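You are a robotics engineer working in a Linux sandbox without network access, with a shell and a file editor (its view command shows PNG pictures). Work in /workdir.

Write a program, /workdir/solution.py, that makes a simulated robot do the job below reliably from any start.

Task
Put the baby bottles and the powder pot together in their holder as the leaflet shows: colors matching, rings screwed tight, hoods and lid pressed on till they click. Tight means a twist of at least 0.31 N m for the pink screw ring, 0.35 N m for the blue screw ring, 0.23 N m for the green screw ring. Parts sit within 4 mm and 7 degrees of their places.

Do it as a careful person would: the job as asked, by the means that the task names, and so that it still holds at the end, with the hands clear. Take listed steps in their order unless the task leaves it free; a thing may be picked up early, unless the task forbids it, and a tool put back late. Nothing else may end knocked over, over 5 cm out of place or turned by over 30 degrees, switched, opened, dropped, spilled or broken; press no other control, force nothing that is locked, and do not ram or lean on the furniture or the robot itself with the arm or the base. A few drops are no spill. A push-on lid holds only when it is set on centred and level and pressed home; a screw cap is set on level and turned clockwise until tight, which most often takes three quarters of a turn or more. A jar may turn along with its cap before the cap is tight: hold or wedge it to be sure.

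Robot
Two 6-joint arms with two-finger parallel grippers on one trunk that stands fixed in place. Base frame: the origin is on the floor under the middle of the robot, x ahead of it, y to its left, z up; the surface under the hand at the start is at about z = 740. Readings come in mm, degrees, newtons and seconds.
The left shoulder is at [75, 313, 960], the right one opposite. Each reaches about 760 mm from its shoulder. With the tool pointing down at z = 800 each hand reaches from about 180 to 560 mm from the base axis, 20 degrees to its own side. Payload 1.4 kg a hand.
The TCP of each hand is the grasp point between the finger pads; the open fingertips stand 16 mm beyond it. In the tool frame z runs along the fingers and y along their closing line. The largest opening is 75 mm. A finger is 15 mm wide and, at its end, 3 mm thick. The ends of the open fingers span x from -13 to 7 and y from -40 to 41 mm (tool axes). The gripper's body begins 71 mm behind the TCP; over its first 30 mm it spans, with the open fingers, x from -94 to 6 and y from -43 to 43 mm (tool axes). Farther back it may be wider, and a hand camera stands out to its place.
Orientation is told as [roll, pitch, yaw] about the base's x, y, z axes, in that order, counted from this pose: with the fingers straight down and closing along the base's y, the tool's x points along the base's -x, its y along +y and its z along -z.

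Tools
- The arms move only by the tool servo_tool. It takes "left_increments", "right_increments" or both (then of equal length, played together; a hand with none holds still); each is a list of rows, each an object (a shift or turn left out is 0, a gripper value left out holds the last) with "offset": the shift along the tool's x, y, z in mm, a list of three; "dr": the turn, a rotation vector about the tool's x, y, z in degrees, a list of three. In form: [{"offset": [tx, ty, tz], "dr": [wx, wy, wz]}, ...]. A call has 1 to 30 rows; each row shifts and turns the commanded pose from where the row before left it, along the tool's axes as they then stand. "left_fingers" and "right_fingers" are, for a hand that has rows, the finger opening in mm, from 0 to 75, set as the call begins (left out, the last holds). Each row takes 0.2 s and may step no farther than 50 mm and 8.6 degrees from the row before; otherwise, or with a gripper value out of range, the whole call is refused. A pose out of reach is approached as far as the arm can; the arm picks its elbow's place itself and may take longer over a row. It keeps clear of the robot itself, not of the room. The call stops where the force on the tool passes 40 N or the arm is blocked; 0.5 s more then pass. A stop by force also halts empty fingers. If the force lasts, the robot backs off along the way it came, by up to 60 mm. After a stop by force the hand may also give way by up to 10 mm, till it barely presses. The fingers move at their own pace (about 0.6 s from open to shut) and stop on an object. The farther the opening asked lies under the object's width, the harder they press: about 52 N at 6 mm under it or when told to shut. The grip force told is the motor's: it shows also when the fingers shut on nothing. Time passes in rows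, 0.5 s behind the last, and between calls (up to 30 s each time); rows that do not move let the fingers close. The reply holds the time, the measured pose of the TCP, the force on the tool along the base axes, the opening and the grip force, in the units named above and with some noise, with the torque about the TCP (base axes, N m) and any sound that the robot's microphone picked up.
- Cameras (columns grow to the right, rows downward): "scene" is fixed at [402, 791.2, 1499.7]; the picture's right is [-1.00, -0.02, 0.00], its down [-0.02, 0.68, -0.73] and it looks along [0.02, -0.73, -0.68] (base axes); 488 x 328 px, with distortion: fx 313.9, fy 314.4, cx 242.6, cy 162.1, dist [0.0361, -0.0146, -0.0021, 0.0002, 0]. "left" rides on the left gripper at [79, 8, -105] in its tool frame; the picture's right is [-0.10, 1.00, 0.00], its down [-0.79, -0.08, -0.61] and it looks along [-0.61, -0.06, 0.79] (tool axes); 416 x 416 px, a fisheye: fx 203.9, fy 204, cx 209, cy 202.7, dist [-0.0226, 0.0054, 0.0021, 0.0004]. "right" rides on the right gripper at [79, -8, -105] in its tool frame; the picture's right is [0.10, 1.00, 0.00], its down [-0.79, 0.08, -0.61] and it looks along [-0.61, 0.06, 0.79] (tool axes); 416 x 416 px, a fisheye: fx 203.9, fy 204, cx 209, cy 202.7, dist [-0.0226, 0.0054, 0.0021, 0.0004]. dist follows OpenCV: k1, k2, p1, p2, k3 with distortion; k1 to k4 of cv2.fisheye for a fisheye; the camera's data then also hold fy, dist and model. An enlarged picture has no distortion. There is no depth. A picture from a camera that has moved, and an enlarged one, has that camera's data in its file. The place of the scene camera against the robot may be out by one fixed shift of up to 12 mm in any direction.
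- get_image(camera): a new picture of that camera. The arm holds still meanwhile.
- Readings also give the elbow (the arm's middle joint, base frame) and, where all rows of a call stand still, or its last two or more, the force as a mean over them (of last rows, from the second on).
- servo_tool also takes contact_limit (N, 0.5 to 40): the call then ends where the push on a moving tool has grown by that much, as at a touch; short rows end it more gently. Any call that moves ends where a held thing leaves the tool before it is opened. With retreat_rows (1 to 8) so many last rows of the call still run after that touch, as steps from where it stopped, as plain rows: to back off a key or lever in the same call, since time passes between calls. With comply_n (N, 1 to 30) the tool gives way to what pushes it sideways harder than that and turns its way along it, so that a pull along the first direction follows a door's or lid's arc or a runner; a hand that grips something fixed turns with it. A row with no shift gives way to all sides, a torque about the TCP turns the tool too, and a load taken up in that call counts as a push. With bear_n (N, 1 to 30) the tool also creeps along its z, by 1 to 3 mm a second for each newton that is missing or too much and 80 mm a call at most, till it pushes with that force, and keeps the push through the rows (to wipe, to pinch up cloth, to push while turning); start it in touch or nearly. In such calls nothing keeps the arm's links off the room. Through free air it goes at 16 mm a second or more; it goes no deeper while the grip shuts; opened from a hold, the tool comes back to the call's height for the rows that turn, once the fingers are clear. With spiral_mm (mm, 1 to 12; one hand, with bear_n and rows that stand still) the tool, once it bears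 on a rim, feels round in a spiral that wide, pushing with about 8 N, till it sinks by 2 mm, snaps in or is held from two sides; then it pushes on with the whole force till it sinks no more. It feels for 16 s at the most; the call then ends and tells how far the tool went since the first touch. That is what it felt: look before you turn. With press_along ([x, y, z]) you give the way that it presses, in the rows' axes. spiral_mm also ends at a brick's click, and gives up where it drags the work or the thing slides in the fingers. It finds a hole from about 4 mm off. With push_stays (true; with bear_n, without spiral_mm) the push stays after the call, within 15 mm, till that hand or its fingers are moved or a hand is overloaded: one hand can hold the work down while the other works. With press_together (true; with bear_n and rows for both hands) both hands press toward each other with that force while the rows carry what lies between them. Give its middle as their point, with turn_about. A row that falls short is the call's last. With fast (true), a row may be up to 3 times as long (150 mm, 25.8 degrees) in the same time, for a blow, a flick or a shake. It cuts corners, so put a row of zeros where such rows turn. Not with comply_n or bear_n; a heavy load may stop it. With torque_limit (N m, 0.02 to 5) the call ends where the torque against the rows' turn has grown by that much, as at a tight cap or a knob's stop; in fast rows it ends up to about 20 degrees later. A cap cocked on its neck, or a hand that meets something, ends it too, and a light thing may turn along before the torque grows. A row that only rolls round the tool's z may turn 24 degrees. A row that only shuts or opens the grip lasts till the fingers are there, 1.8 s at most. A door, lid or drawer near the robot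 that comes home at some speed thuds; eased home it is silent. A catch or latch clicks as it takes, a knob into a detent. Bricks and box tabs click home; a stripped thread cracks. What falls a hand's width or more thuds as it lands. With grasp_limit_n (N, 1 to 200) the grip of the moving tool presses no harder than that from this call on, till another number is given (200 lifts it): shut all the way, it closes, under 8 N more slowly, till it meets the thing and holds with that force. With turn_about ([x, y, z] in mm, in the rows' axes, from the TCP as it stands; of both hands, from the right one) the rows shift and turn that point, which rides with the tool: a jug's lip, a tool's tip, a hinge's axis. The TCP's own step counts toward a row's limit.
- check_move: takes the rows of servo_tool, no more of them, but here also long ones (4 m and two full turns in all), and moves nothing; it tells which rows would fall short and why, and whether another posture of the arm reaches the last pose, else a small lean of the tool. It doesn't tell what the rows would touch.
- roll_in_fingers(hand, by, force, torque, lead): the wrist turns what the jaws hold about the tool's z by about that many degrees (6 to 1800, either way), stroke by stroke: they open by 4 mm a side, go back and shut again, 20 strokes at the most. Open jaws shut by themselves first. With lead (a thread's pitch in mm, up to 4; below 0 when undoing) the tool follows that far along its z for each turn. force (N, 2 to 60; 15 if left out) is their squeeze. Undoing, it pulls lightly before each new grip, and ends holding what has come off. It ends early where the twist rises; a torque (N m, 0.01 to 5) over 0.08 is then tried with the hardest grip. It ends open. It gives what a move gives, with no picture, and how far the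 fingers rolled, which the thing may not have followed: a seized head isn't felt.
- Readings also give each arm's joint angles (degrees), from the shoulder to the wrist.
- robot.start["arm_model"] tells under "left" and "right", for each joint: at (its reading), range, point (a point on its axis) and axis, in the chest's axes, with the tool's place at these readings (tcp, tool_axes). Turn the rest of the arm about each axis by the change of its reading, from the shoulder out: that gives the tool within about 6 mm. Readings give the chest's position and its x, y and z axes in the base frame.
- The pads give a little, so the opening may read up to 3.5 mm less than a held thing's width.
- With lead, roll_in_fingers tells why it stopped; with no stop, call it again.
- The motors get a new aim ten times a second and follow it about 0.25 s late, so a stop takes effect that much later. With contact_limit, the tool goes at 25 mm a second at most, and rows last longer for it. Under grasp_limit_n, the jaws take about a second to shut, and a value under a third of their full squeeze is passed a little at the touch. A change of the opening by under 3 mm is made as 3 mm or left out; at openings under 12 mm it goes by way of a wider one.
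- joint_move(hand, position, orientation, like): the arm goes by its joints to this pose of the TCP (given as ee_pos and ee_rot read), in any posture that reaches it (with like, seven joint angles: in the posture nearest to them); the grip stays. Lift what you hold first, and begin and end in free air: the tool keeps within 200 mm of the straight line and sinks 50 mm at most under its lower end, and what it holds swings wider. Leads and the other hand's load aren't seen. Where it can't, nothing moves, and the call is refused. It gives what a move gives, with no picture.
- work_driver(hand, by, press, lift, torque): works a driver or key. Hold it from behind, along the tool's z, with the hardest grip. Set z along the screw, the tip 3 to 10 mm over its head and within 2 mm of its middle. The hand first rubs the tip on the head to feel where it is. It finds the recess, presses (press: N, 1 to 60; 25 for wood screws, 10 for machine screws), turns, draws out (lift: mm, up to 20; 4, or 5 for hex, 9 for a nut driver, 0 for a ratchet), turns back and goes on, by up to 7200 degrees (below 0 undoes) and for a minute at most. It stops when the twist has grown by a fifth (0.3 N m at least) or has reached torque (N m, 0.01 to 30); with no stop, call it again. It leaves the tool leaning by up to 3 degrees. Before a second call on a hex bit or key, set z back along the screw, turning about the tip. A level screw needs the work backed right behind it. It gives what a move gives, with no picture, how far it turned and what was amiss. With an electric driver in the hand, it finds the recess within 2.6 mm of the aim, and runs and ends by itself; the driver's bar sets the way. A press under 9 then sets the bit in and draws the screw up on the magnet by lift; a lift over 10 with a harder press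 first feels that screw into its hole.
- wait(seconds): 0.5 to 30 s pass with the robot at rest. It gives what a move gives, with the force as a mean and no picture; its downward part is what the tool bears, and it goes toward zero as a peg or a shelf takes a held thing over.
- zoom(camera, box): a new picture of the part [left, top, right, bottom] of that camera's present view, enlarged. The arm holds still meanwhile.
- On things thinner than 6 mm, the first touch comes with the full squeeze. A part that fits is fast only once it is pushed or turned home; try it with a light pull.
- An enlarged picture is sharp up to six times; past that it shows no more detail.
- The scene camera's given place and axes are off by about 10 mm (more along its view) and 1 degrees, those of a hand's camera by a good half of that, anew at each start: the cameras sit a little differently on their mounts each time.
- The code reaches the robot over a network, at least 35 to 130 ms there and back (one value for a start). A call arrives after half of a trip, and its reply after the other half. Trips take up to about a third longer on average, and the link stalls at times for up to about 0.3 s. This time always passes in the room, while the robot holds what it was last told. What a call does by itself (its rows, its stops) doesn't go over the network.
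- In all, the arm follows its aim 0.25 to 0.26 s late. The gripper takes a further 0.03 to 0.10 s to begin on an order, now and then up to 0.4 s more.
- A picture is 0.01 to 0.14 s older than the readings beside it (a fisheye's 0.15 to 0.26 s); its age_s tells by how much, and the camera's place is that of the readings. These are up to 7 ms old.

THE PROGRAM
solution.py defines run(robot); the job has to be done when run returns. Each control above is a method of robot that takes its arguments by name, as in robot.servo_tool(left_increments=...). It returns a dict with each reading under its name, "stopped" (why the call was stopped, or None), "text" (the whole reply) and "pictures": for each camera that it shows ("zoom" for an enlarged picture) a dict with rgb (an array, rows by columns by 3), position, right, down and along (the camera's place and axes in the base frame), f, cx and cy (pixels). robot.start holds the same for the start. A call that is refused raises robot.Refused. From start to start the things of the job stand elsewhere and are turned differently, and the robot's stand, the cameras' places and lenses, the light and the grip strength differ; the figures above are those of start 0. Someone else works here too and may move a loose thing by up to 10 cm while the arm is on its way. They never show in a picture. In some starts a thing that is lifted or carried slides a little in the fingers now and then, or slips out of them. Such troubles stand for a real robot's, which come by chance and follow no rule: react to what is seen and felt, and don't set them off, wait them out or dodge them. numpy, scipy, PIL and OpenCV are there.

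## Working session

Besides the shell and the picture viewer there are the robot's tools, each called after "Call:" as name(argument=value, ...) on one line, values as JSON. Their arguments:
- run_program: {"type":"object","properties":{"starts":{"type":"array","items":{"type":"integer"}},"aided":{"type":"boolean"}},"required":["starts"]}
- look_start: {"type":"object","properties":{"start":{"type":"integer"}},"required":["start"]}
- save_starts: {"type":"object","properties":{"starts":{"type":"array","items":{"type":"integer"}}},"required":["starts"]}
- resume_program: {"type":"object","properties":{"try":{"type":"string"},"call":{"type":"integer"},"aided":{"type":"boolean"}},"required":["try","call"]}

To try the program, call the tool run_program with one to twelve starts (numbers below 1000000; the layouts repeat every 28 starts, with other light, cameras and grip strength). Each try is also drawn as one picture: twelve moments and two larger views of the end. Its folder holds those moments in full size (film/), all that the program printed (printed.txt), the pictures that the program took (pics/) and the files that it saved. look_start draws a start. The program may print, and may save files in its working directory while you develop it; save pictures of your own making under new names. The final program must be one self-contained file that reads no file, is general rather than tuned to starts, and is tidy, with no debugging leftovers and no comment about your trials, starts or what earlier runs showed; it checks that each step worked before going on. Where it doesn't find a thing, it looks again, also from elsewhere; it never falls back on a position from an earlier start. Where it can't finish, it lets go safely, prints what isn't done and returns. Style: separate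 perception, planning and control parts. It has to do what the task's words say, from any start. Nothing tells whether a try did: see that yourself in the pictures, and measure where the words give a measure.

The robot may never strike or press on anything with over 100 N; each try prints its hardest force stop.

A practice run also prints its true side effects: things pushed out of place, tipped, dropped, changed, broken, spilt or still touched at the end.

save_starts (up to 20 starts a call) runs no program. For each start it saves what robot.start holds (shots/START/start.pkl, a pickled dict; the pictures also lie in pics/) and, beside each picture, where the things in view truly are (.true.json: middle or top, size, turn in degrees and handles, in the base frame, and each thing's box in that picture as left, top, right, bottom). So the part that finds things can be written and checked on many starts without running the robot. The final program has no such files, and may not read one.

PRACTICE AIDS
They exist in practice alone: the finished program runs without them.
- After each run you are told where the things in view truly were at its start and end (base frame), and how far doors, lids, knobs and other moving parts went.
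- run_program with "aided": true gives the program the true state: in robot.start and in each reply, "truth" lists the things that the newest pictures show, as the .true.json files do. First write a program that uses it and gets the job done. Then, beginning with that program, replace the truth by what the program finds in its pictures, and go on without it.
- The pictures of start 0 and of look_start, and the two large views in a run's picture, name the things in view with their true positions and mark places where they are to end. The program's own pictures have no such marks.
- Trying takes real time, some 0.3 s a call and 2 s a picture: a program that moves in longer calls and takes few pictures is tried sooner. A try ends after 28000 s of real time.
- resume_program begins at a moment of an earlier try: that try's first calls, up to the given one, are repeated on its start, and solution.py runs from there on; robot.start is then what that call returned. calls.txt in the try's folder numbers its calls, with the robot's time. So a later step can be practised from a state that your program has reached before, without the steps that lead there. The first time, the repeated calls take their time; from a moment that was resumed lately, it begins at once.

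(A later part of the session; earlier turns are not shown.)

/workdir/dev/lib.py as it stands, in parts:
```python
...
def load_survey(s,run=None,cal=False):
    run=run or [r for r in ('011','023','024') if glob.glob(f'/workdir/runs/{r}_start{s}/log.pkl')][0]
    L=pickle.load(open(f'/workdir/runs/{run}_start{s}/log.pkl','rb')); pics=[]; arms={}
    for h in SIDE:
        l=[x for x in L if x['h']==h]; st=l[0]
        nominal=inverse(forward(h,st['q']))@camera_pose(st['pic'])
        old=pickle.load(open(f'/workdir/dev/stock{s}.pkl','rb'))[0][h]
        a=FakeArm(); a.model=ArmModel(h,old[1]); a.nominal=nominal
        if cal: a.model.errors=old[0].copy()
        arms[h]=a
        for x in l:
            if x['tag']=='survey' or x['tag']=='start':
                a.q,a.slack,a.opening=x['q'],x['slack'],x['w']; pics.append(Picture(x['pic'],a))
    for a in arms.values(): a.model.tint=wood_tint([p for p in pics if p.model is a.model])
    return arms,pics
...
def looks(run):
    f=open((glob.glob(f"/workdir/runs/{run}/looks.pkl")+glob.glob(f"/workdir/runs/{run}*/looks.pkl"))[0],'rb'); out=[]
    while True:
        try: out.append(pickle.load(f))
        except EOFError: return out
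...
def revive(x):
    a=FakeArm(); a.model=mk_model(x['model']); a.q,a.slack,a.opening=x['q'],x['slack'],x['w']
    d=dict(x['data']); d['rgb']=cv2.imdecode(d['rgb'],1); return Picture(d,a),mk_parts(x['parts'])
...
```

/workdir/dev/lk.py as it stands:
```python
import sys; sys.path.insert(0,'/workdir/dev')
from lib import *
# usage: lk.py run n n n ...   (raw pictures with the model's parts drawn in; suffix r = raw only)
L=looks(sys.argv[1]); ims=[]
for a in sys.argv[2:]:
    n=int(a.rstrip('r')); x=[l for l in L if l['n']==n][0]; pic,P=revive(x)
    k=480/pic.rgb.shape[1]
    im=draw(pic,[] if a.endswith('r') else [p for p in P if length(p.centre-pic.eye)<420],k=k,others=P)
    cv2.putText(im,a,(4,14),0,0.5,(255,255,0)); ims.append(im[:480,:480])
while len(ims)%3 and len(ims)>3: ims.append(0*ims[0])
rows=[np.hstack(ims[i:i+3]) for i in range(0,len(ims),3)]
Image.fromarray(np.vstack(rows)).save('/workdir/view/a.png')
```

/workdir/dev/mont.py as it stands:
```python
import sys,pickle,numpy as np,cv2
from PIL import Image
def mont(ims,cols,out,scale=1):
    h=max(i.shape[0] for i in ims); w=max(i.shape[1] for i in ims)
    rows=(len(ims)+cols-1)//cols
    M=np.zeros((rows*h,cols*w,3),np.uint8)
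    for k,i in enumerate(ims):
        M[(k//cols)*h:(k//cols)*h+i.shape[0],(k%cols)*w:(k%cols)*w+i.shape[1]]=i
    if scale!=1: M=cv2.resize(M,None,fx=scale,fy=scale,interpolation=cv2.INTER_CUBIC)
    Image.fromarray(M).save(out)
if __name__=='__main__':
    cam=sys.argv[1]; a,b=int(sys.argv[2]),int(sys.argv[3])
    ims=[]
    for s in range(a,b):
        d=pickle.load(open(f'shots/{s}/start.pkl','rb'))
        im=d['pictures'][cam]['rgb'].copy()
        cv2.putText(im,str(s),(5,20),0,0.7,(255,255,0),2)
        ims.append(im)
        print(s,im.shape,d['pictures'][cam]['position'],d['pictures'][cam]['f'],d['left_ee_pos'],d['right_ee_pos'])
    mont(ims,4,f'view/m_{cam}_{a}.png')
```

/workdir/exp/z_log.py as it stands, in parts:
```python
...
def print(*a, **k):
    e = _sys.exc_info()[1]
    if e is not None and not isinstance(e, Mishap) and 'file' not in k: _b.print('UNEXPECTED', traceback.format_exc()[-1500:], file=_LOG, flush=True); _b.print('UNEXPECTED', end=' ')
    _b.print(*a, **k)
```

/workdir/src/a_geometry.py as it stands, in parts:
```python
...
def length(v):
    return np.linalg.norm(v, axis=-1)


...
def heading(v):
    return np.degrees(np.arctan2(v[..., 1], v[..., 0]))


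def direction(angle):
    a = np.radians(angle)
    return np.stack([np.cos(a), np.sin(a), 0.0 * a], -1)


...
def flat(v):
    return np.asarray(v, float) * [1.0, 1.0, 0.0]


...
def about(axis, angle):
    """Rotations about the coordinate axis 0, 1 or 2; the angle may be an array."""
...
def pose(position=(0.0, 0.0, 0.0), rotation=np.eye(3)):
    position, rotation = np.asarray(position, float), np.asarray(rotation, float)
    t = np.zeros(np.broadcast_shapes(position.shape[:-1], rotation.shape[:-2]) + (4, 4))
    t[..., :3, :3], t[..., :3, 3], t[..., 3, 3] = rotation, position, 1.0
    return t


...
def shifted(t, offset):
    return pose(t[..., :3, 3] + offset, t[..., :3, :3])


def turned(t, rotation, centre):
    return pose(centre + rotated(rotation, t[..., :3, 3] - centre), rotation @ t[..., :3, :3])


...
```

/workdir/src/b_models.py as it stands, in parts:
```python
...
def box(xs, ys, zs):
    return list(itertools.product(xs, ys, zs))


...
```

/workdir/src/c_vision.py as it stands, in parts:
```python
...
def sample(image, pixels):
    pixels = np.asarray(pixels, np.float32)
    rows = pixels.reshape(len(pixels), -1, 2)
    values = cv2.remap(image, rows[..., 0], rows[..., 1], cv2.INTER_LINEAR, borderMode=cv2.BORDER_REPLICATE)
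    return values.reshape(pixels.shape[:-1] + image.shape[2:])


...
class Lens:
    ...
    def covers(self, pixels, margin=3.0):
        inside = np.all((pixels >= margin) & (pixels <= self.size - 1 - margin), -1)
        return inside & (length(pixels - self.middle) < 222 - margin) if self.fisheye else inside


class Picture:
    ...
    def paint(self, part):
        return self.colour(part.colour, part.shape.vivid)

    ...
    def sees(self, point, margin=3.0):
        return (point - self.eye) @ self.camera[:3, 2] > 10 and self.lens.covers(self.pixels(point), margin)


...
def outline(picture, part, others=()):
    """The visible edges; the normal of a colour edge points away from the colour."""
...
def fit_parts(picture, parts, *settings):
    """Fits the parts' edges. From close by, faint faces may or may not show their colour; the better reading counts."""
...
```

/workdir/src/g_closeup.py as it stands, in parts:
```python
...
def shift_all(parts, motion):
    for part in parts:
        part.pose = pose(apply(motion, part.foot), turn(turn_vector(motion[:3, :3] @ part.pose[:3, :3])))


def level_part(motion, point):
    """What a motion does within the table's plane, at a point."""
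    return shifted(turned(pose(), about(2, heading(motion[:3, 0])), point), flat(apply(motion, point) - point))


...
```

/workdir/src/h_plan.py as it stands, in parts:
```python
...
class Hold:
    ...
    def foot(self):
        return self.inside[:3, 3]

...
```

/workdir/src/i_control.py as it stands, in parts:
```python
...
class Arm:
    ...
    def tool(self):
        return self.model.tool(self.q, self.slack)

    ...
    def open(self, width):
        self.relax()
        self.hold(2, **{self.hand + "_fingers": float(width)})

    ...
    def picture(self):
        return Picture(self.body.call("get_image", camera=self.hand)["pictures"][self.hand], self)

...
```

```bash
cd /workdir; cat src/c_vision.py
```

```text
# =============================================================================
# Perception: pictures, colours and the fitting of shapes
# =============================================================================

# Hue and its tolerance, and the saturations at which a colour begins and ends. They are measured in
# log-chroma about grey, after the table's wood has been brought to its usual tint.
WOOD_TINT = np.array([0.19, -0.30])
COLOURS = {"pink": (14, 30, 0.24, 9), "blue": (143, 22, 0.25, 9), "teal": (191, 20, 0.28, 9),
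           "green": (232, 22, 0.28, 9), "yellow": (283, 14, 0.62, 9), "amber": (298, 11, 0.53, 0.95)}


def log_chroma(rgb):
    logs = np.log(rgb + 4.0)
    return np.stack([logs[..., 0] - logs[..., 1], logs[..., 2] - logs[..., 1]], -1)


def sample(image, pixels):
    pixels = np.asarray(pixels, np.float32)
    rows = pixels.reshape(len(pixels), -1, 2)
    values = cv2.remap(image, rows[..., 0], rows[..., 1], cv2.INTER_LINEAR, borderMode=cv2.BORDER_REPLICATE)
    return values.reshape(pixels.shape[:-1] + image.shape[2:])


def occluded(eye, points, bodies):
    """Which points lie behind one of the bodies, given with their poses."""
    covered, rays = np.zeros(len(points), bool), unit(points - eye)
    for body, place in bodies:
        local = inverse(place)
        own_eye = apply(local, eye)
        near = ~covered & (length(np.cross(rays @ place[:3, :3], body.middle - own_eye)) < body.span)
        if near.any():
            covered[near] = body.hit(own_eye, apply(local, points[near]) - own_eye)[0] < 0.997
    return covered


class Lens:
    def __init__(self, data):
        self.focal = np.array([data["f"], data.get("fy", data["f"])], float)
        self.middle = np.array([data["cx"], data["cy"]], float)
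        self.fisheye = data.get("model") == "fisheye"
        self.dist = np.array(data["dist"][:4], float) if self.fisheye else np.zeros(4)
        self.size = np.array(data["rgb"].shape[1::-1], float)

    def bent(self, angle):
        return angle * (1 + np.polyval(self.dist[::-1], angle ** 2) * angle ** 2)

    def project(self, v):
        if self.fisheye:
            plane = unit(v[..., :2]) * self.bent(np.arctan2(length(v[..., :2]), v[..., 2]))[..., None]
        else:
            plane = v[..., :2] / np.maximum(v[..., 2:], 1e-3)
        return plane * self.focal + self.middle

    def rays(self, pixels):
        plane = (np.asarray(pixels, float) - self.middle) / self.focal
        if not self.fisheye:
            return unit(np.concatenate([plane, np.ones_like(plane[..., :1])], -1))
        angle = seen = np.minimum(length(plane), 1.6)[..., None]
        for _ in range(4):
            angle = angle + seen - self.bent(angle)
        return np.concatenate([unit(plane) * np.sin(angle), np.cos(angle)], -1)

    def covers(self, pixels, margin=3.0):
        inside = np.all((pixels >= margin) & (pixels <= self.size - 1 - margin), -1)
        return inside & (length(pixels - self.middle) < 222 - margin) if self.fisheye else inside


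class Picture:
    """A hand camera's picture with its lens, its colour maps and the arm's state when it was taken."""

    def __init__(self, data, arm):
        self.lens, self.model, self.q, self.slack = Lens(data), arm.model, arm.q, arm.slack
        self.rgb = cv2.GaussianBlur(data["rgb"].astype(np.float32), (0, 0), 0.7)
        self.opening, self.gripper = arm.opening, gripper_blocks(arm.opening)
        self.maps, self.shows_faint = {}, False
        self.locate()

    def locate(self):
        self.tool = self.model.tool(self.q, self.slack)
        self.camera = self.tool @ self.model.mount
        self.eye = self.camera[:3, 3]

    def pixel_size(self, point):
        return length(point - self.eye) / self.lens.focal[0]

    def pixels(self, points):
        return self.lens.project(apply(inverse(self.camera), points))

    def rays(self, pixels):
        return self.lens.rays(pixels) @ self.camera[:3, :3].T

    def on_level(self, pixels, z):
        rays = self.rays(pixels)
        return self.eye + rays * ((z - self.eye[2]) / np.minimum(rays[..., 2:], -1e-3))

    def paint(self, part):
        return self.colour(part.colour, part.shape.vivid)

    def painted(self, shape):
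        return shape.painted | shape.faint if self.shows_faint else shape.painted

    def colour(self, name, vivid=1.0):
        """How much each pixel looks like the colour, from 0 to 1."""
        if (name, vivid) not in self.maps:
            chroma = log_chroma(self.rgb) - self.model.tint + WOOD_TINT
            strength, light = length(chroma), self.rgb.max(-1)
            if name == "wood":
                match = ramp(length(chroma - WOOD_TINT), 0.15, 0.08)
            elif name == "cream":
                match = ramp(length(chroma - 0.45 * WOOD_TINT), 0.16, 0.08) * ramp(light, 55, 75)
            elif name == "grey":
                match = ramp(strength, 0.4, 0.25)
            else:
                hue, spread, low, high = COLOURS[name]
                match = ramp(np.abs(wrap(heading(chroma) - hue)), 1.4 * spread, 0.7 * spread)
                match *= ramp(strength / vivid - low, -0.09, 0.09) * ramp(strength - high, 0.09, -0.09)
                match *= ramp(light, 25, 45)
            self.maps[name, vivid] = match.astype(np.float32)
        return self.maps[name, vivid]

    def hidden(self, points, others=()):
        """Which points lie behind the gripper or behind one of the given parts."""
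        return occluded(self.eye, points, [(b, self.tool) for b in self.gripper] + [(p.shape, p.pose) for p in others])

    def grid(self, step):
        columns, rows = (np.arange(step / 2 - 0.5, size, step) for size in self.lens.size)
        return np.stack(np.meshgrid(columns, rows), -1)

    def open_view(self, parts=()):
        """A mask of the pixels that show neither the gripper nor one of the parts."""
        pixels = self.grid(4)
        blocked = self.hidden(self.eye + 900.0 * self.rays(pixels.reshape(-1, 2))).reshape(pixels.shape[:2])
        blocked = ndimage.binary_dilation(blocked | ~self.lens.covers(pixels)).astype(np.uint8)
        blocked = cv2.resize(blocked, self.rgb.shape[1::-1], interpolation=cv2.INTER_NEAREST)
        for part in parts:
            if self.sees(part.centre, -30):
                hull = cv2.convexHull(np.round(self.pixels(part.skin)).astype(np.int32))
                cv2.fillConvexPoly(blocked, hull, 1)
                cv2.polylines(blocked, [hull], True, 1, int(8 / self.pixel_size(part.centre)) + 1)
        return blocked == 0

    def sees(self, point, margin=3.0):
        return (point - self.eye) @ self.camera[:3, 2] > 10 and self.lens.covers(self.pixels(point), margin)


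@dataclass
class Outline:
    """Edge points of a part as a picture should show them."""
    points: np.ndarray
    pixels: np.ndarray
    normals: np.ndarray
    coloured: np.ndarray
    share: float


@dataclass
class Fit:
    """The motion that lays parts on a picture, how well their edges then agree, how much of them shows and how
    unlikely the motion was."""
    motion: np.ndarray
    quality: float = 0.0
    share: float = 0.0
    surprise: float = 0.0


def outline(picture, part, others=()):
    """The visible edges; the normal of a colour edge points away from the colour."""
    shape, local = part.shape, np.linalg.inv(part.pose)
    eye = apply(local, picture.eye)
    points, tangents = shape.edges(eye, max(2.5 * picture.pixel_size(part.centre), 1.6))
    world = apply(part.pose, points)
    pixels = picture.pixels(world)
    normals = unit(picture.pixels(apply(part.pose, points + 0.1 * tangents)) - pixels)[:, ::-1] * [1, -1]
    sight = points - eye
    reach, _ = shape.hit(eye, sight * (1 - 1.0 / length(sight))[:, None])
    paint, face = [], []
    for sign in (-1, 1):
        t, segment = shape.hit(eye, picture.rays(pixels + 1.6 * sign * normals) @ local[:3, :3].T)
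        paint.append(np.isfinite(t) & picture.painted(shape)[segment])
        face.append(np.where(np.isfinite(t), segment, -1))
    normals[paint[1] & ~paint[0]] *= -1
    own = (reach > 1) & (face[0] != face[1])
    shown = own & picture.lens.covers(pixels)
    shown[shown] = ~picture.hidden(world[shown], others)
    return Outline(world[shown], pixels[shown], normals[shown], (paint[0] != paint[1])[shown],
                   shown.sum() / max(own.sum(), 1))


def best_shift(picture, edges, reach):
    """The shift in the picture that best lays the colour edges of (part, outline) pairs on the colours' borders."""
    step = max(1.0, reach / 14)
    line = np.arange(-reach, reach + 0.01, step)
    shifts = np.stack(np.meshgrid(line, line), -1).reshape(-1, 1, 2)
    pick = slice(None, None, sum(edge.coloured.sum() for _, edge in edges) // 100 + 1)
    scores = []
    for part, edge in edges:
        if edge.coloured.any():
            pixels, gap = edge.pixels[edge.coloured][pick], max(1.5, step) * edge.normals[edge.coloured][pick]
            match = picture.paint(part)
            scores.append(sample(match, shifts + pixels - gap) - sample(match, shifts + pixels + gap))
    return shifts[np.argmax(np.hstack(scores).mean(1) - 0.05 * length(shifts[:, 0]) / reach), 0]


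def find_edges(picture, part, edge, reach):
    """For each model point: how far along its normal the picture's edge lies, and how clear it is."""
    offsets = np.arange(-np.ceil(reach) - 2.5, np.ceil(reach) + 2.6, 0.5)
    line = edge.pixels[:, None] + offsets[:, None] * edge.normals[:, None]
    rgb, match = sample(picture.rgb, line), sample(picture.paint(part), line)
    change = length(rgb[:, 6:-4] - rgb[:, 4:-6]) / (rgb.mean((1, 2))[:, None] + 15)
    border = np.clip(match[:, :-10] - match[:, 10:], 0, 1)
    offsets = offsets[5:-5]
    gate = np.where(edge.coloured[:, None], 0.15 + border, 1.0)
    score = np.sqrt(change) * gate * np.exp(-0.5 * (offsets / (1.2 * reach)) ** 2)
    score[:, 1:-1] *= (change[:, 1:-1] >= change[:, :-2]) & (change[:, 1:-1] >= change[:, 2:])
    best = score[:, 1:-1].argmax(1) + 1
    rows = np.arange(len(best))
    before, peak, after = (change[rows, best + k] for k in (-1, 0, 1))
    fine = np.clip(0.5 * (before - after) / np.minimum(before - 2 * peak + after, -1e-6), -1, 1)
    clear = ramp(peak, 0.015, 0.06) * (score[rows, best] > 0)
    trust = np.where(edge.coloured, 0.2 + 0.8 * ramp(border[rows, best], 0, 0.5), 0.5)
    return offsets[best] + 0.5 * fine, clear * trust


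def fit_edges(picture, parts, search, spread, tilt=0.0, others=(), axes=np.eye(3), pivot=None):
    """Fits parts, as one rigid body, to the picture's edges, from a guess that is off by up to search mm.

    spread and tilt tell how far the body may shift along each of the axes and turn about them, at the pivot.
    """
    doubts = (np.maximum(np.broadcast_to(v, 3), 1e-3) for v in (spread, tilt))
    prior = block_diag(*(axes @ np.diag(doubt ** -2.0) @ axes.T for doubt in doubts))
    pivot = np.mean([part.centre for part in parts], 0) if pivot is None else pivot
    pixel = picture.pixel_size(pivot)
    state = np.zeros(6)

    def motion():
        return shifted(turned(pose(), turn(state[3:]), pivot), state[:3])

    def visible_edges():
        now = [part.at(motion() @ part.pose) for part in parts]
        edges = [(part, outline(picture, part, [*others, *(p for p in now if p is not part)])) for part in now]
        return [(part, edge) for part, edge in edges if len(edge.points)]

    edges = visible_edges()
    if search > 2.5 * pixel and sum(edge.coloured.sum() for _, edge in edges) >= 8:
        wanted = picture.rays(picture.pixels(pivot) + best_shift(picture, edges, search / pixel))
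        across = (np.eye(3) - np.outer(wanted, wanted)) / 0.05
        state[:3] = np.linalg.solve(across + prior[:3, :3], across @ (picture.eye - pivot))
    for reach in np.geomspace(max(3.0, min(search, 3.5) / pixel), 2.0, 5):
        edges = visible_edges()
        if sum(len(edge.points) for _, edge in edges) < 12:
            return Fit(pose())
        found = [find_edges(picture, part, edge, reach) for part, edge in edges]
        offset, clear = (np.concatenate(column) for column in zip(*found))
        points, pixels, normals, coloured = (np.concatenate([getattr(edge, key) for _, edge in edges])
                                             for key in ("points", "pixels", "normals", "coloured"))
        slope = np.stack([np.sum((picture.pixels(points + 0.1 * a) - pixels) * normals, 1) / 0.1
                          for a in np.eye(3)], 1)
        slope, step = np.c_[slope, np.radians(1.0) * np.cross(points - pivot - state[:3], slope)], np.zeros(6)
        for width in (reach, 0.6 * reach, 0.4 * reach, 0.4 * reach):
            miss = offset - slope @ step
            weight = clear / (1 + (miss / width) ** 2) ** 2 * min(1.0, 60 / len(clear)) / 0.5 ** 2
            normal = slope.T @ (weight[:, None] * slope)
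            step = np.linalg.solve(normal + prior, slope.T @ (weight * offset) - prior @ state)
        state += step
    close = np.abs(offset - slope @ step) < max(0.8, 0.4 / pixel)
    judged = coloured if coloured.sum() >= 8 else np.ones(len(close), bool)
    quality = float(np.mean((clear * close)[judged]))
    return Fit(motion(), quality, max(edge.share for _, edge in edges), state @ prior @ state)


def fit_parts(picture, parts, *settings):
    """Fits the parts' edges. From close by, faint faces may or may not show their colour; the better reading counts."""
    either, options = not picture.lens.fisheye and any(part.shape.faint.any() for part in parts), []
    for picture.shows_faint in (False, True)[:1 + either]:
        options.append((fit_edges(picture, parts, *settings), picture.shows_faint))
    fit, picture.shows_faint = max(options, key=lambda option: option[0].quality - 0.015 * option[0].surprise)
    return fit


def overlap(picture, part, others=()):
    """How well the colour fills the part's painted faces, and only those, from 0 to 1."""
    shape, local = part.shape, np.linalg.inv(part.pose)
    corners = picture.pixels(apply(part.pose, box([-shape.radius, shape.radius], [-shape.radius, shape.radius],
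                                                  [0, shape.height])))
    lines = np.linspace(corners.min(0) - 2, corners.max(0) + 2, 40 if shape.height > 90 else 26)
    pixels = np.stack(np.meshgrid(*lines.T), -1).reshape(-1, 2)
    rays = picture.rays(pixels)
    t, segment = shape.hit(apply(local, picture.eye), rays @ local[:3, :3].T)
    on = np.isfinite(t)
    points = picture.eye + rays * np.where(on, t - 0.5, length(part.centre - picture.eye) + 60)[:, None]
    shown = picture.lens.covers(pixels) & ~picture.hidden(points, others)
    painted = on & picture.painted(shape)[segment]
    if (painted & shown).sum() < 6:
        return 0.0
    match = sample(picture.paint(part), pixels[:, None])[:, 0] * shown
    stray = match[~painted] * np.where(on[~painted], 0.3, 1.0)
    return float(match[painted].sum() / ((painted & shown).sum() + stray.sum()))
```

View /workdir/view/a.png

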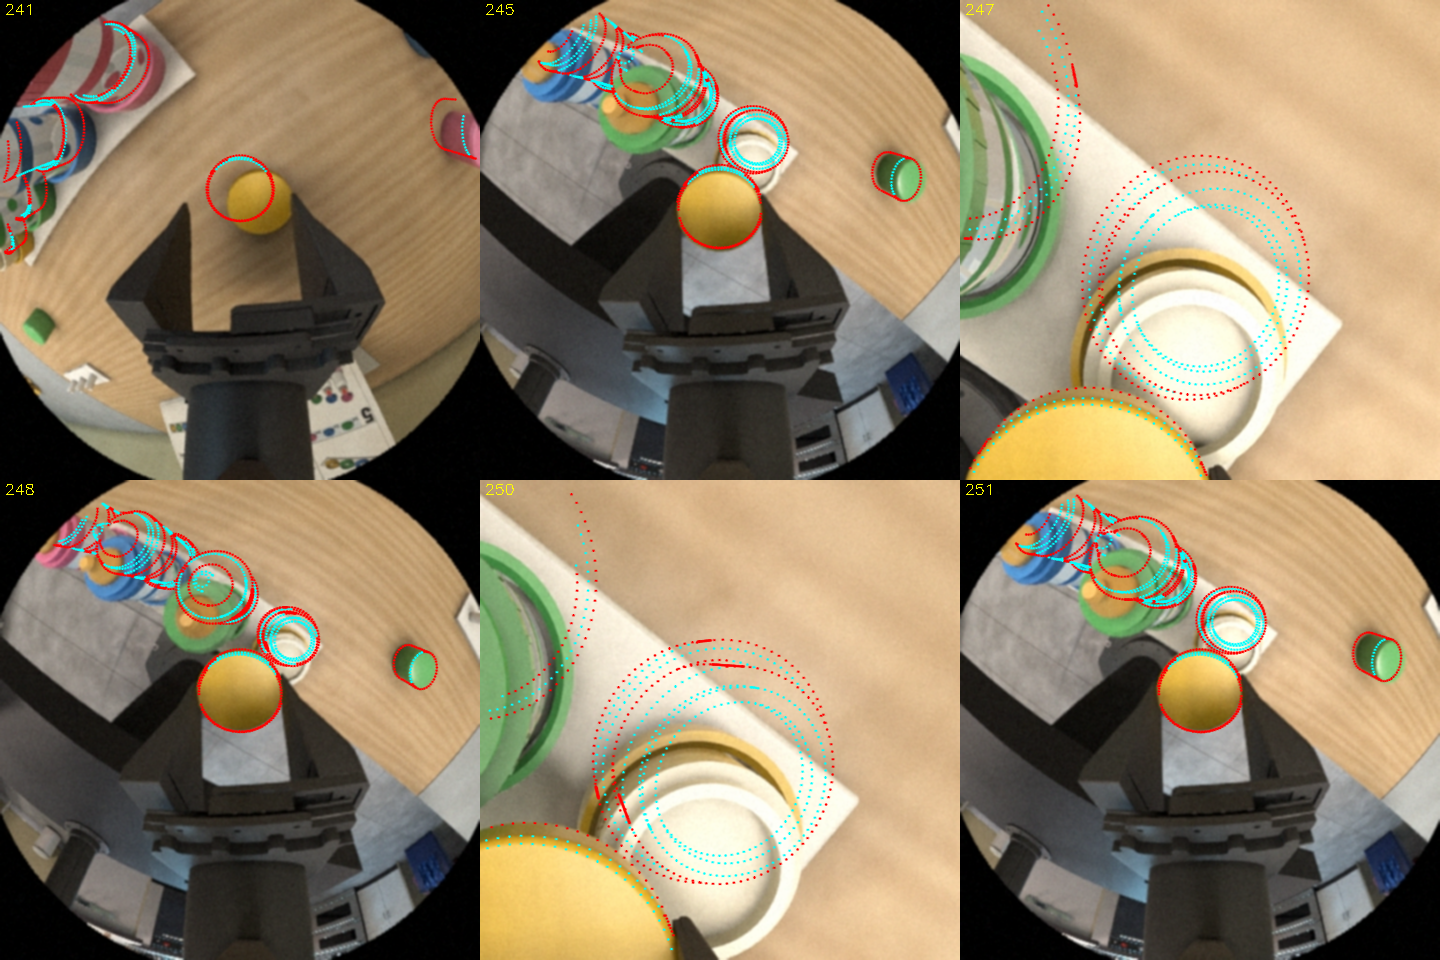

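```bash
cd /workdir/dev; cat > fh.py <<'EOF'
from lib import *
import collections
OLD=follow_holder
exec(open('fh_new.py').read())
rng=np.random.default_rng(1); R=collections.defaultdict(lambda: np.zeros((2,4),int)); T=np.zeros(2); N=0
step=int(sys.argv[1])
for run in sys.argv[2:]:
  for folder in sorted(glob.glob(f'/workdir/runs/{run}')):
    L=[x for x in looks(os.path.basename(folder)) if x['data'].get('model')=='fisheye' and x['parts'] and x['w']>5]
    for x in L[::step]:
        pic,P=revive(x); held=[P[x['held']]] if x['held'] is not None else []
        if held and held[0].kind=='well': continue
        fixed=[p for p in P if not p.loose and p not in held]; others=[p for p in P if p not in fixed]
        wells=[p for p in fixed if p.kind=='well']; mid=np.mean([w.foot for w in wells],0)
        if length(flat(mid-pic.tool[:3,3]))>200: continue
        kinds={p.kind for p in fixed}; stage='hood' if 'hood' in kinds else 'feeder' if 'feeder' in kinds else 'bottle' if sum(p.kind=='bottle' for p in fixed)>1 else 'empty'
        ref=[p.at(p.pose) for p in fixed]
        for _ in range(2): follow_holder(pic,ref,others)
        near=int(np.argmin([length(flat(w.foot-pic.tool[:3,3])) for w in wells])); k=fixed.index(wells[near])
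        for size in (0,20,80):
            M=shifted(turned(pose(),about(2,rng.uniform(-1,1)*size/4),mid),size*direction(rng.uniform(0,360)))
            for i,f in enumerate((OLD,follow_holder)):
                mv=[p.at(M@p.pose) for p in ref]; start=mv[k].foot.copy(); t=time.process_time(); gone=f(pic,mv,others); T[i]+=time.process_time()-t
                e=length(mv[k].foot-ref[k].foot)
                c=0 if e<5 and not gone else 1 if gone else 2 if length(mv[k].foot-start)<1e-6 else 3
                R[stage,size][i,c]+=1
                if i and c: print(os.path.basename(folder),x['n'],stage,size,['','gone','still','wrong'][c],'%.0f'%e)
            N+=1
for k in sorted(R): print(k,'old ok/gone/still/wrong',R[k][0],'new',R[k][1])
print(T/N)
EOF
cat > fh_new.py <<'EOF'
RIMS = {"well": (30.0, 26.0), "bottle": (26.0, 80.0), "feeder": (21.0, 120.0), "ring": (21.0, 19.0), "hood": (22.0, 40.0),
        "lid": (22.0, 12.0)}

def rim_search(picture, parts):
    """The motion that best lays the parts' rims on their colours, within a hand's width of where they were."""
    cell, middle = 4.0, np.mean([part.foot for part in parts if part.kind == "well"], 0)
    line, radii = cell * np.arange(-70, 71), cell * np.hypot(*np.indices((21, 21)) - 10)
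    moves = np.array(box(line[42:-42], line[42:-42], np.arange(-60.0, 61.0, 3.0)))
    scores = 0.0
    for part in parts:
        radius, height = RIMS[part.kind]
        offset = part.foot - middle
        pixels = picture.pixels(middle + np.reshape(box(line, line, [offset[2] + height]), (len(line), -1, 3)))
        rim = (np.abs(radii - radius) < 2.6).astype(np.float32)
        match = cv2.filter2D(sample(picture.paint(part), pixels) * picture.lens.covers(pixels), -1, rim / rim.sum())
        at = moves + length(flat(offset)) * direction(heading(offset) + moves[:, 2])
        at = np.round(at[:, :2] / cell).astype(int) + 70
        scores = scores + match[at[:, 0], at[:, 1]]
    move = moves[scores.argmax()]
    return shifted(turned(pose(), about(2, move[2]), middle), flat(move))


def follow_holder(picture, fixed, others):
    """Moves the wells and what is in them to where the picture shows them; tells if they may be lost."""
    marks = [part for part in fixed if part.kind in RIMS]
    middle = np.mean([part.foot for part in fixed if part.kind == "well"], 0)

    def fitted(motion):
        rest = [part.at(motion @ part.pose) for part in fixed if part not in marks]
        fit = fit_parts(picture, [part.at(motion @ part.pose) for part in marks], 9.0, (15, 15, 2), (0, 0, 4), others + rest)
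        return fit.quality, level_part(fit.motion @ motion, middle)

    shown = sum(outline(picture, part, others + [p for p in fixed if p is not part]).share
                for part in marks if length(part.foot - picture.eye) < 430 and picture.sees(part.centre, -20))
    if shown < 1.2:
        return False
    quality, motion = fitted(pose())
    if quality < 0.45:
        second = fitted(rim_search(picture, marks))
        quality, motion = second if second[0] > quality + 0.12 else (quality, motion)
    if quality > 0.4:
        shift_all(fixed, motion)
    return quality < 0.25
EOF
(OMP_NUM_THREADS=1 timeout 550 python3 fh.py 2 '056_start44' '052_start3' > /tmp/a.txt 2>&1 &  OMP_NUM_THREADS=1 timeout 550 python3 fh.py 2 '056_start68' '054_start33' > /tmp/b.txt 2>&1; wait); tail -40 /tmp/a.txt; tail -40 /tmp/b.txt
```

```text
056_start44 33 empty 20 wrong 9
056_start44 33 empty 80 still 81
056_start44 165 bottle 20 gone 19
056_start44 165 bottle 80 gone 76
056_start44 239 feeder 20 still 25
056_start44 239 feeder 80 still 86
052_start3 22 empty 20 still 19
052_start3 22 empty 80 wrong 5
052_start3 30 empty 20 still 23
052_start3 30 empty 80 still 75
052_start3 97 bottle 20 still 18
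052_start3 97 bottle 80 still 87
052_start3 121 bottle 20 still 20
052_start3 140 bottle 20 still 20
052_start3 140 bottle 80 still 80
052_start3 150 bottle 20 still 20
052_start3 150 bottle 80 still 79
052_start3 158 bottle 20 gone 19
052_start3 158 bottle 80 gone 70
052_start3 181 feeder 20 still 14
052_start3 181 feeder 80 gone 84
052_start3 189 feeder 20 gone 18
052_start3 189 feeder 80 gone 44
052_start3 195 feeder 20 gone 18
052_start3 223 feeder 20 still 18
052_start3 237 feeder 80 still 73
('bottle', 0) old ok/gone/still/wrong [17  0  0  0] new [17  0  0  0]
('bottle', 20) old ok/gone/still/wrong [9 2 6 0] new [11  2  4  0]
('bottle', 80) old ok/gone/still/wrong [8 2 7 0] new [12  2  3  0]
('empty', 0) old ok/gone/still/wrong [12  0  0  0] new [12  0  0  0]
('empty', 20) old ok/gone/still/wrong [9 0 2 1] new [9 0 2 1]
('empty', 80) old ok/gone/still/wrong [9 0 2 1] new [9 0 2 1]
('feeder', 0) old ok/gone/still/wrong [16  0  0  0] new [16  0  0  0]
('feeder', 20) old ok/gone/still/wrong [5 7 4 0] new [11  2  3  0]
('feeder', 80) old ok/gone/still/wrong [6 6 4 0] new [12  2  2  0]
[0.22 0.44]
056_start68 22 empty 20 still 22
056_start68 30 empty 80 still 100
056_start68 82 bottle 20 still 20
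056_start68 82 bottle 80 still 89
056_start68 88 bottle 20 still 20
056_start68 88 bottle 80 still 77
056_start68 188 bottle 80 still 70
054_start33 78 bottle 80 still 76
('bottle', 0) old ok/gone/still/wrong [14  0  0  0] new [14  0  0  0]
('bottle', 20) old ok/gone/still/wrong [8 1 5 0] new [12  0  2  0]
('bottle', 80) old ok/gone/still/wrong [10  0  4  0] new [10  0  4  0]
('empty', 0) old ok/gone/still/wrong [8 0 0 0] new [8 0 0 0]
('empty', 20) old ok/gone/still/wrong [7 0 1 0] new [7 0 1 0]
('empty', 80) old ok/gone/still/wrong [7 0 1 0] new [7 0 1 0]
('feeder', 0) old ok/gone/still/wrong [11  0  0  0] new [11  0  0  0]
('feeder', 20) old ok/gone/still/wrong [6 3 2 0] new [11  0  0  0]
('feeder', 80) old ok/gone/still/wrong [6 1 4 0] new [11  0  0  0]
[0.2  0.44]
```

```bash
cd /workdir/dev; OMP_NUM_THREADS=1 python3 lk.py 052_start3 158 181 189 195 140 150
```

```text
(no output)
```

View /workdir/view/a.png

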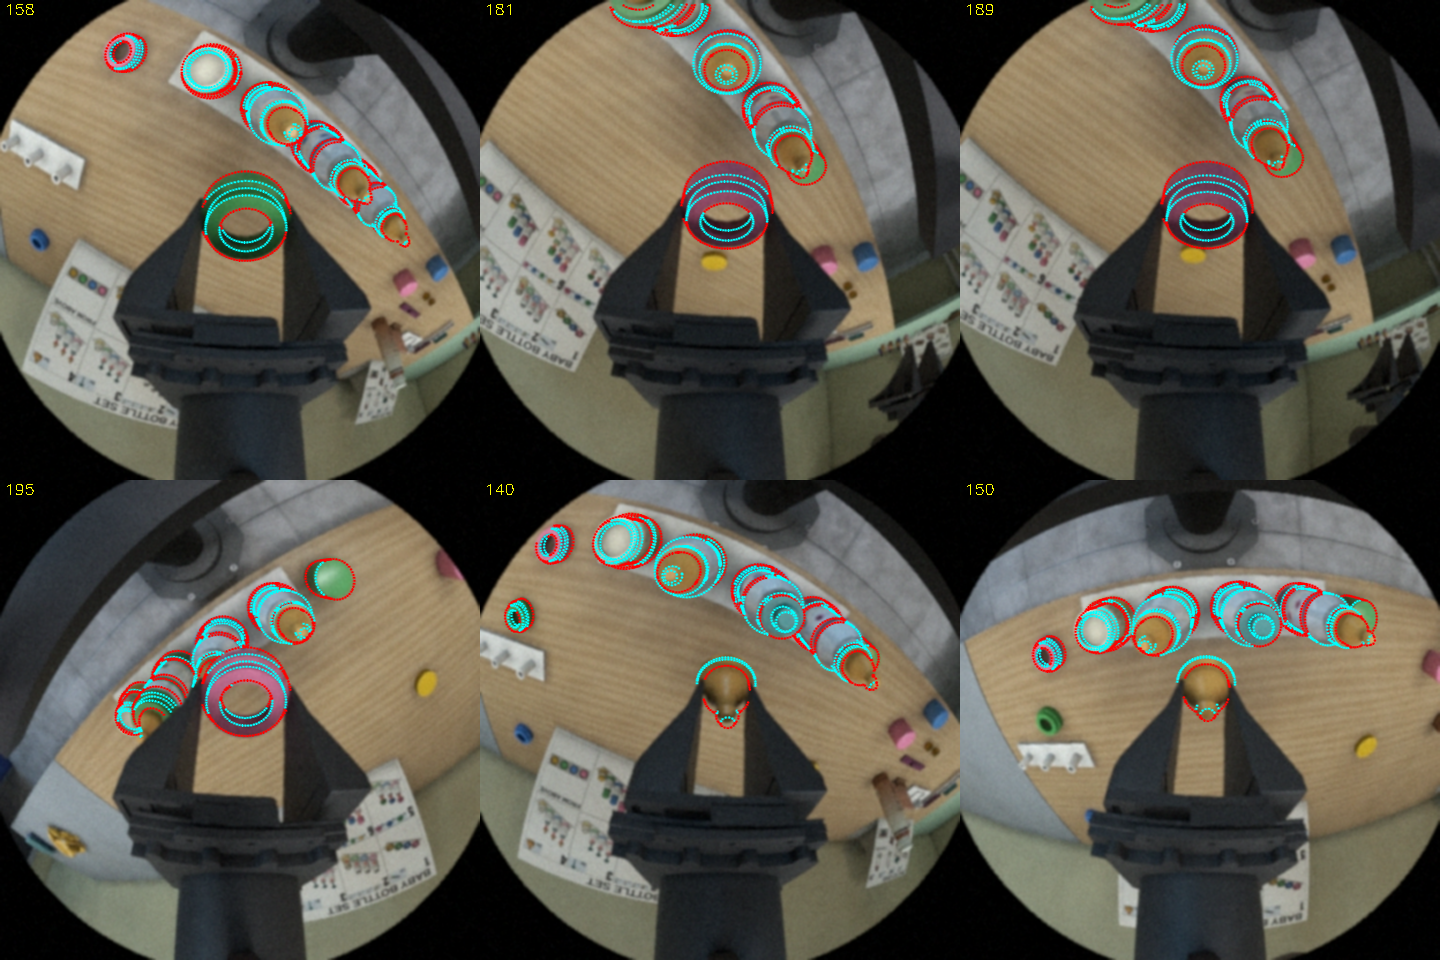

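```bash
cd /workdir/dev; python3 - <<'EOF'
s=open('fh_new.py').read()
s=s.replace('''"lid": (22.0, 12.0)}''','''"lid": (22.0, 12.0), "teat": (9.0, 16.0), "vent": (13.0, 90.0), "pot": (22.0, 55.0)}
DBG=[]''')
s=s.replace("    if shown < 1.2:\n","    DBG[:]=[shown]\n    if shown < 1.2:\n")
s=s.replace("    if quality < 0.45:\n        second = fitted(rim_search(picture, marks))\n","    DBG.append(quality)\n    if quality < 0.45:\n        second = fitted(rim_search(picture, marks)); DBG.append(second[0])\n")
open('fh_new.py','w').write(s)
s=open('fh.py').read()
s=s.replace("'%.0f'%e)","'%.0f'%e,np.round(DBG,2),'true q',np.round(Q,2))").replace("        near=int(","        Q=list(DBG)\n        near=int(")
open('fh.py','w').write(s)
EOF
(OMP_NUM_THREADS=1 timeout 550 python3 fh.py 2 '056_start44' '052_start3' > /tmp/a.txt 2>&1 &  OMP_NUM_THREADS=1 timeout 550 python3 fh.py 2 '056_start68' '054_start33' > /tmp/b.txt 2>&1; wait); tail -40 /tmp/a.txt; tail -40 /tmp/b.txt
```

```text
056_start44 33 empty 20 wrong 9 [1.42 0.07 0.63] true q [1.]
056_start44 33 empty 80 still 81 [1.18] true q [1.]
056_start44 239 feeder 20 still 25 [0] true q [0]
056_start44 239 feeder 80 still 86 [0] true q [0]
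052_start3 22 empty 20 still 19 [1.11] true q [0.85]
052_start3 22 empty 80 wrong 5 [1.27 0.05 0.75] true q [0.85]
052_start3 30 empty 20 still 23 [0.93] true q [0.92]
052_start3 30 empty 80 still 75 [0.17] true q [0.92]
052_start3 89 bottle 80 gone 79 [3.54 0.04 0.09] true q [2.16 0.68]
052_start3 97 bottle 20 still 18 [2.62 0.08 0.35] true q [3.07 0.36 0.37]
052_start3 97 bottle 80 still 87 [6.49 0.06 0.36] true q [3.07 0.36 0.37]
052_start3 140 bottle 20 still 20 [7.34 0.11 0.38] true q [7.69 0.39 0.4 ]
052_start3 140 bottle 80 still 80 [7.52 0.06 0.37] true q [7.69 0.39 0.4 ]
052_start3 150 bottle 80 still 79 [7.68 0.04 0.4 ] true q [8.34 0.4  0.4 ]
052_start3 223 feeder 20 still 18 [6.73 0.33 0.44] true q [6.61 0.45 0.45]
('bottle', 0) old ok/gone/still/wrong [17  0  0  0] new [17  0  0  0]
('bottle', 20) old ok/gone/still/wrong [9 2 6 0] new [15  0  2  0]
('bottle', 80) old ok/gone/still/wrong [8 2 7 0] new [13  1  3  0]
('empty', 0) old ok/gone/still/wrong [12  0  0  0] new [12  0  0  0]
('empty', 20) old ok/gone/still/wrong [9 0 2 1] new [9 0 2 1]
('empty', 80) old ok/gone/still/wrong [9 0 2 1] new [9 0 2 1]
('feeder', 0) old ok/gone/still/wrong [16  0  0  0] new [16  0  0  0]
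('feeder', 20) old ok/gone/still/wrong [6 7 3 0] new [14  0  2  0]
('feeder', 80) old ok/gone/still/wrong [6 7 3 0] new [15  0  1  0]
[0.22 0.64]
056_start68 22 empty 20 still 22 [0.68] true q [1.03]
056_start68 30 empty 80 still 100 [1.09] true q [2.62 0.7 ]
056_start68 82 bottle 20 still 20 [1.05] true q [0.98]
056_start68 82 bottle 80 wrong 23 [1.45 0.03 0.57] true q [0.98]
056_start68 188 bottle 20 still 22 [7.81 0.1  0.36] true q [7.61 0.35 0.37]
056_start68 188 bottle 80 still 70 [7.11 0.06 0.36] true q [7.61 0.35 0.37]
054_start33 78 bottle 80 still 76 [0.32] true q [3.06 0.58]
('bottle', 0) old ok/gone/still/wrong [14  0  0  0] new [14  0  0  0]
('bottle', 20) old ok/gone/still/wrong [8 0 6 0] new [12  0  2  0]
('bottle', 80) old ok/gone/still/wrong [9 0 5 0] new [11  0  2  1]
('empty', 0) old ok/gone/still/wrong [8 0 0 0] new [8 0 0 0]
('empty', 20) old ok/gone/still/wrong [7 0 1 0] new [7 0 1 0]
('empty', 80) old ok/gone/still/wrong [7 0 1 0] new [7 0 1 0]
('feeder', 0) old ok/gone/still/wrong [11  0  0  0] new [11  0  0  0]
('feeder', 20) old ok/gone/still/wrong [6 4 1 0] new [11  0  0  0]
('feeder', 80) old ok/gone/still/wrong [6 1 4 0] new [11  0  0  0]
[0.2  0.62]
```

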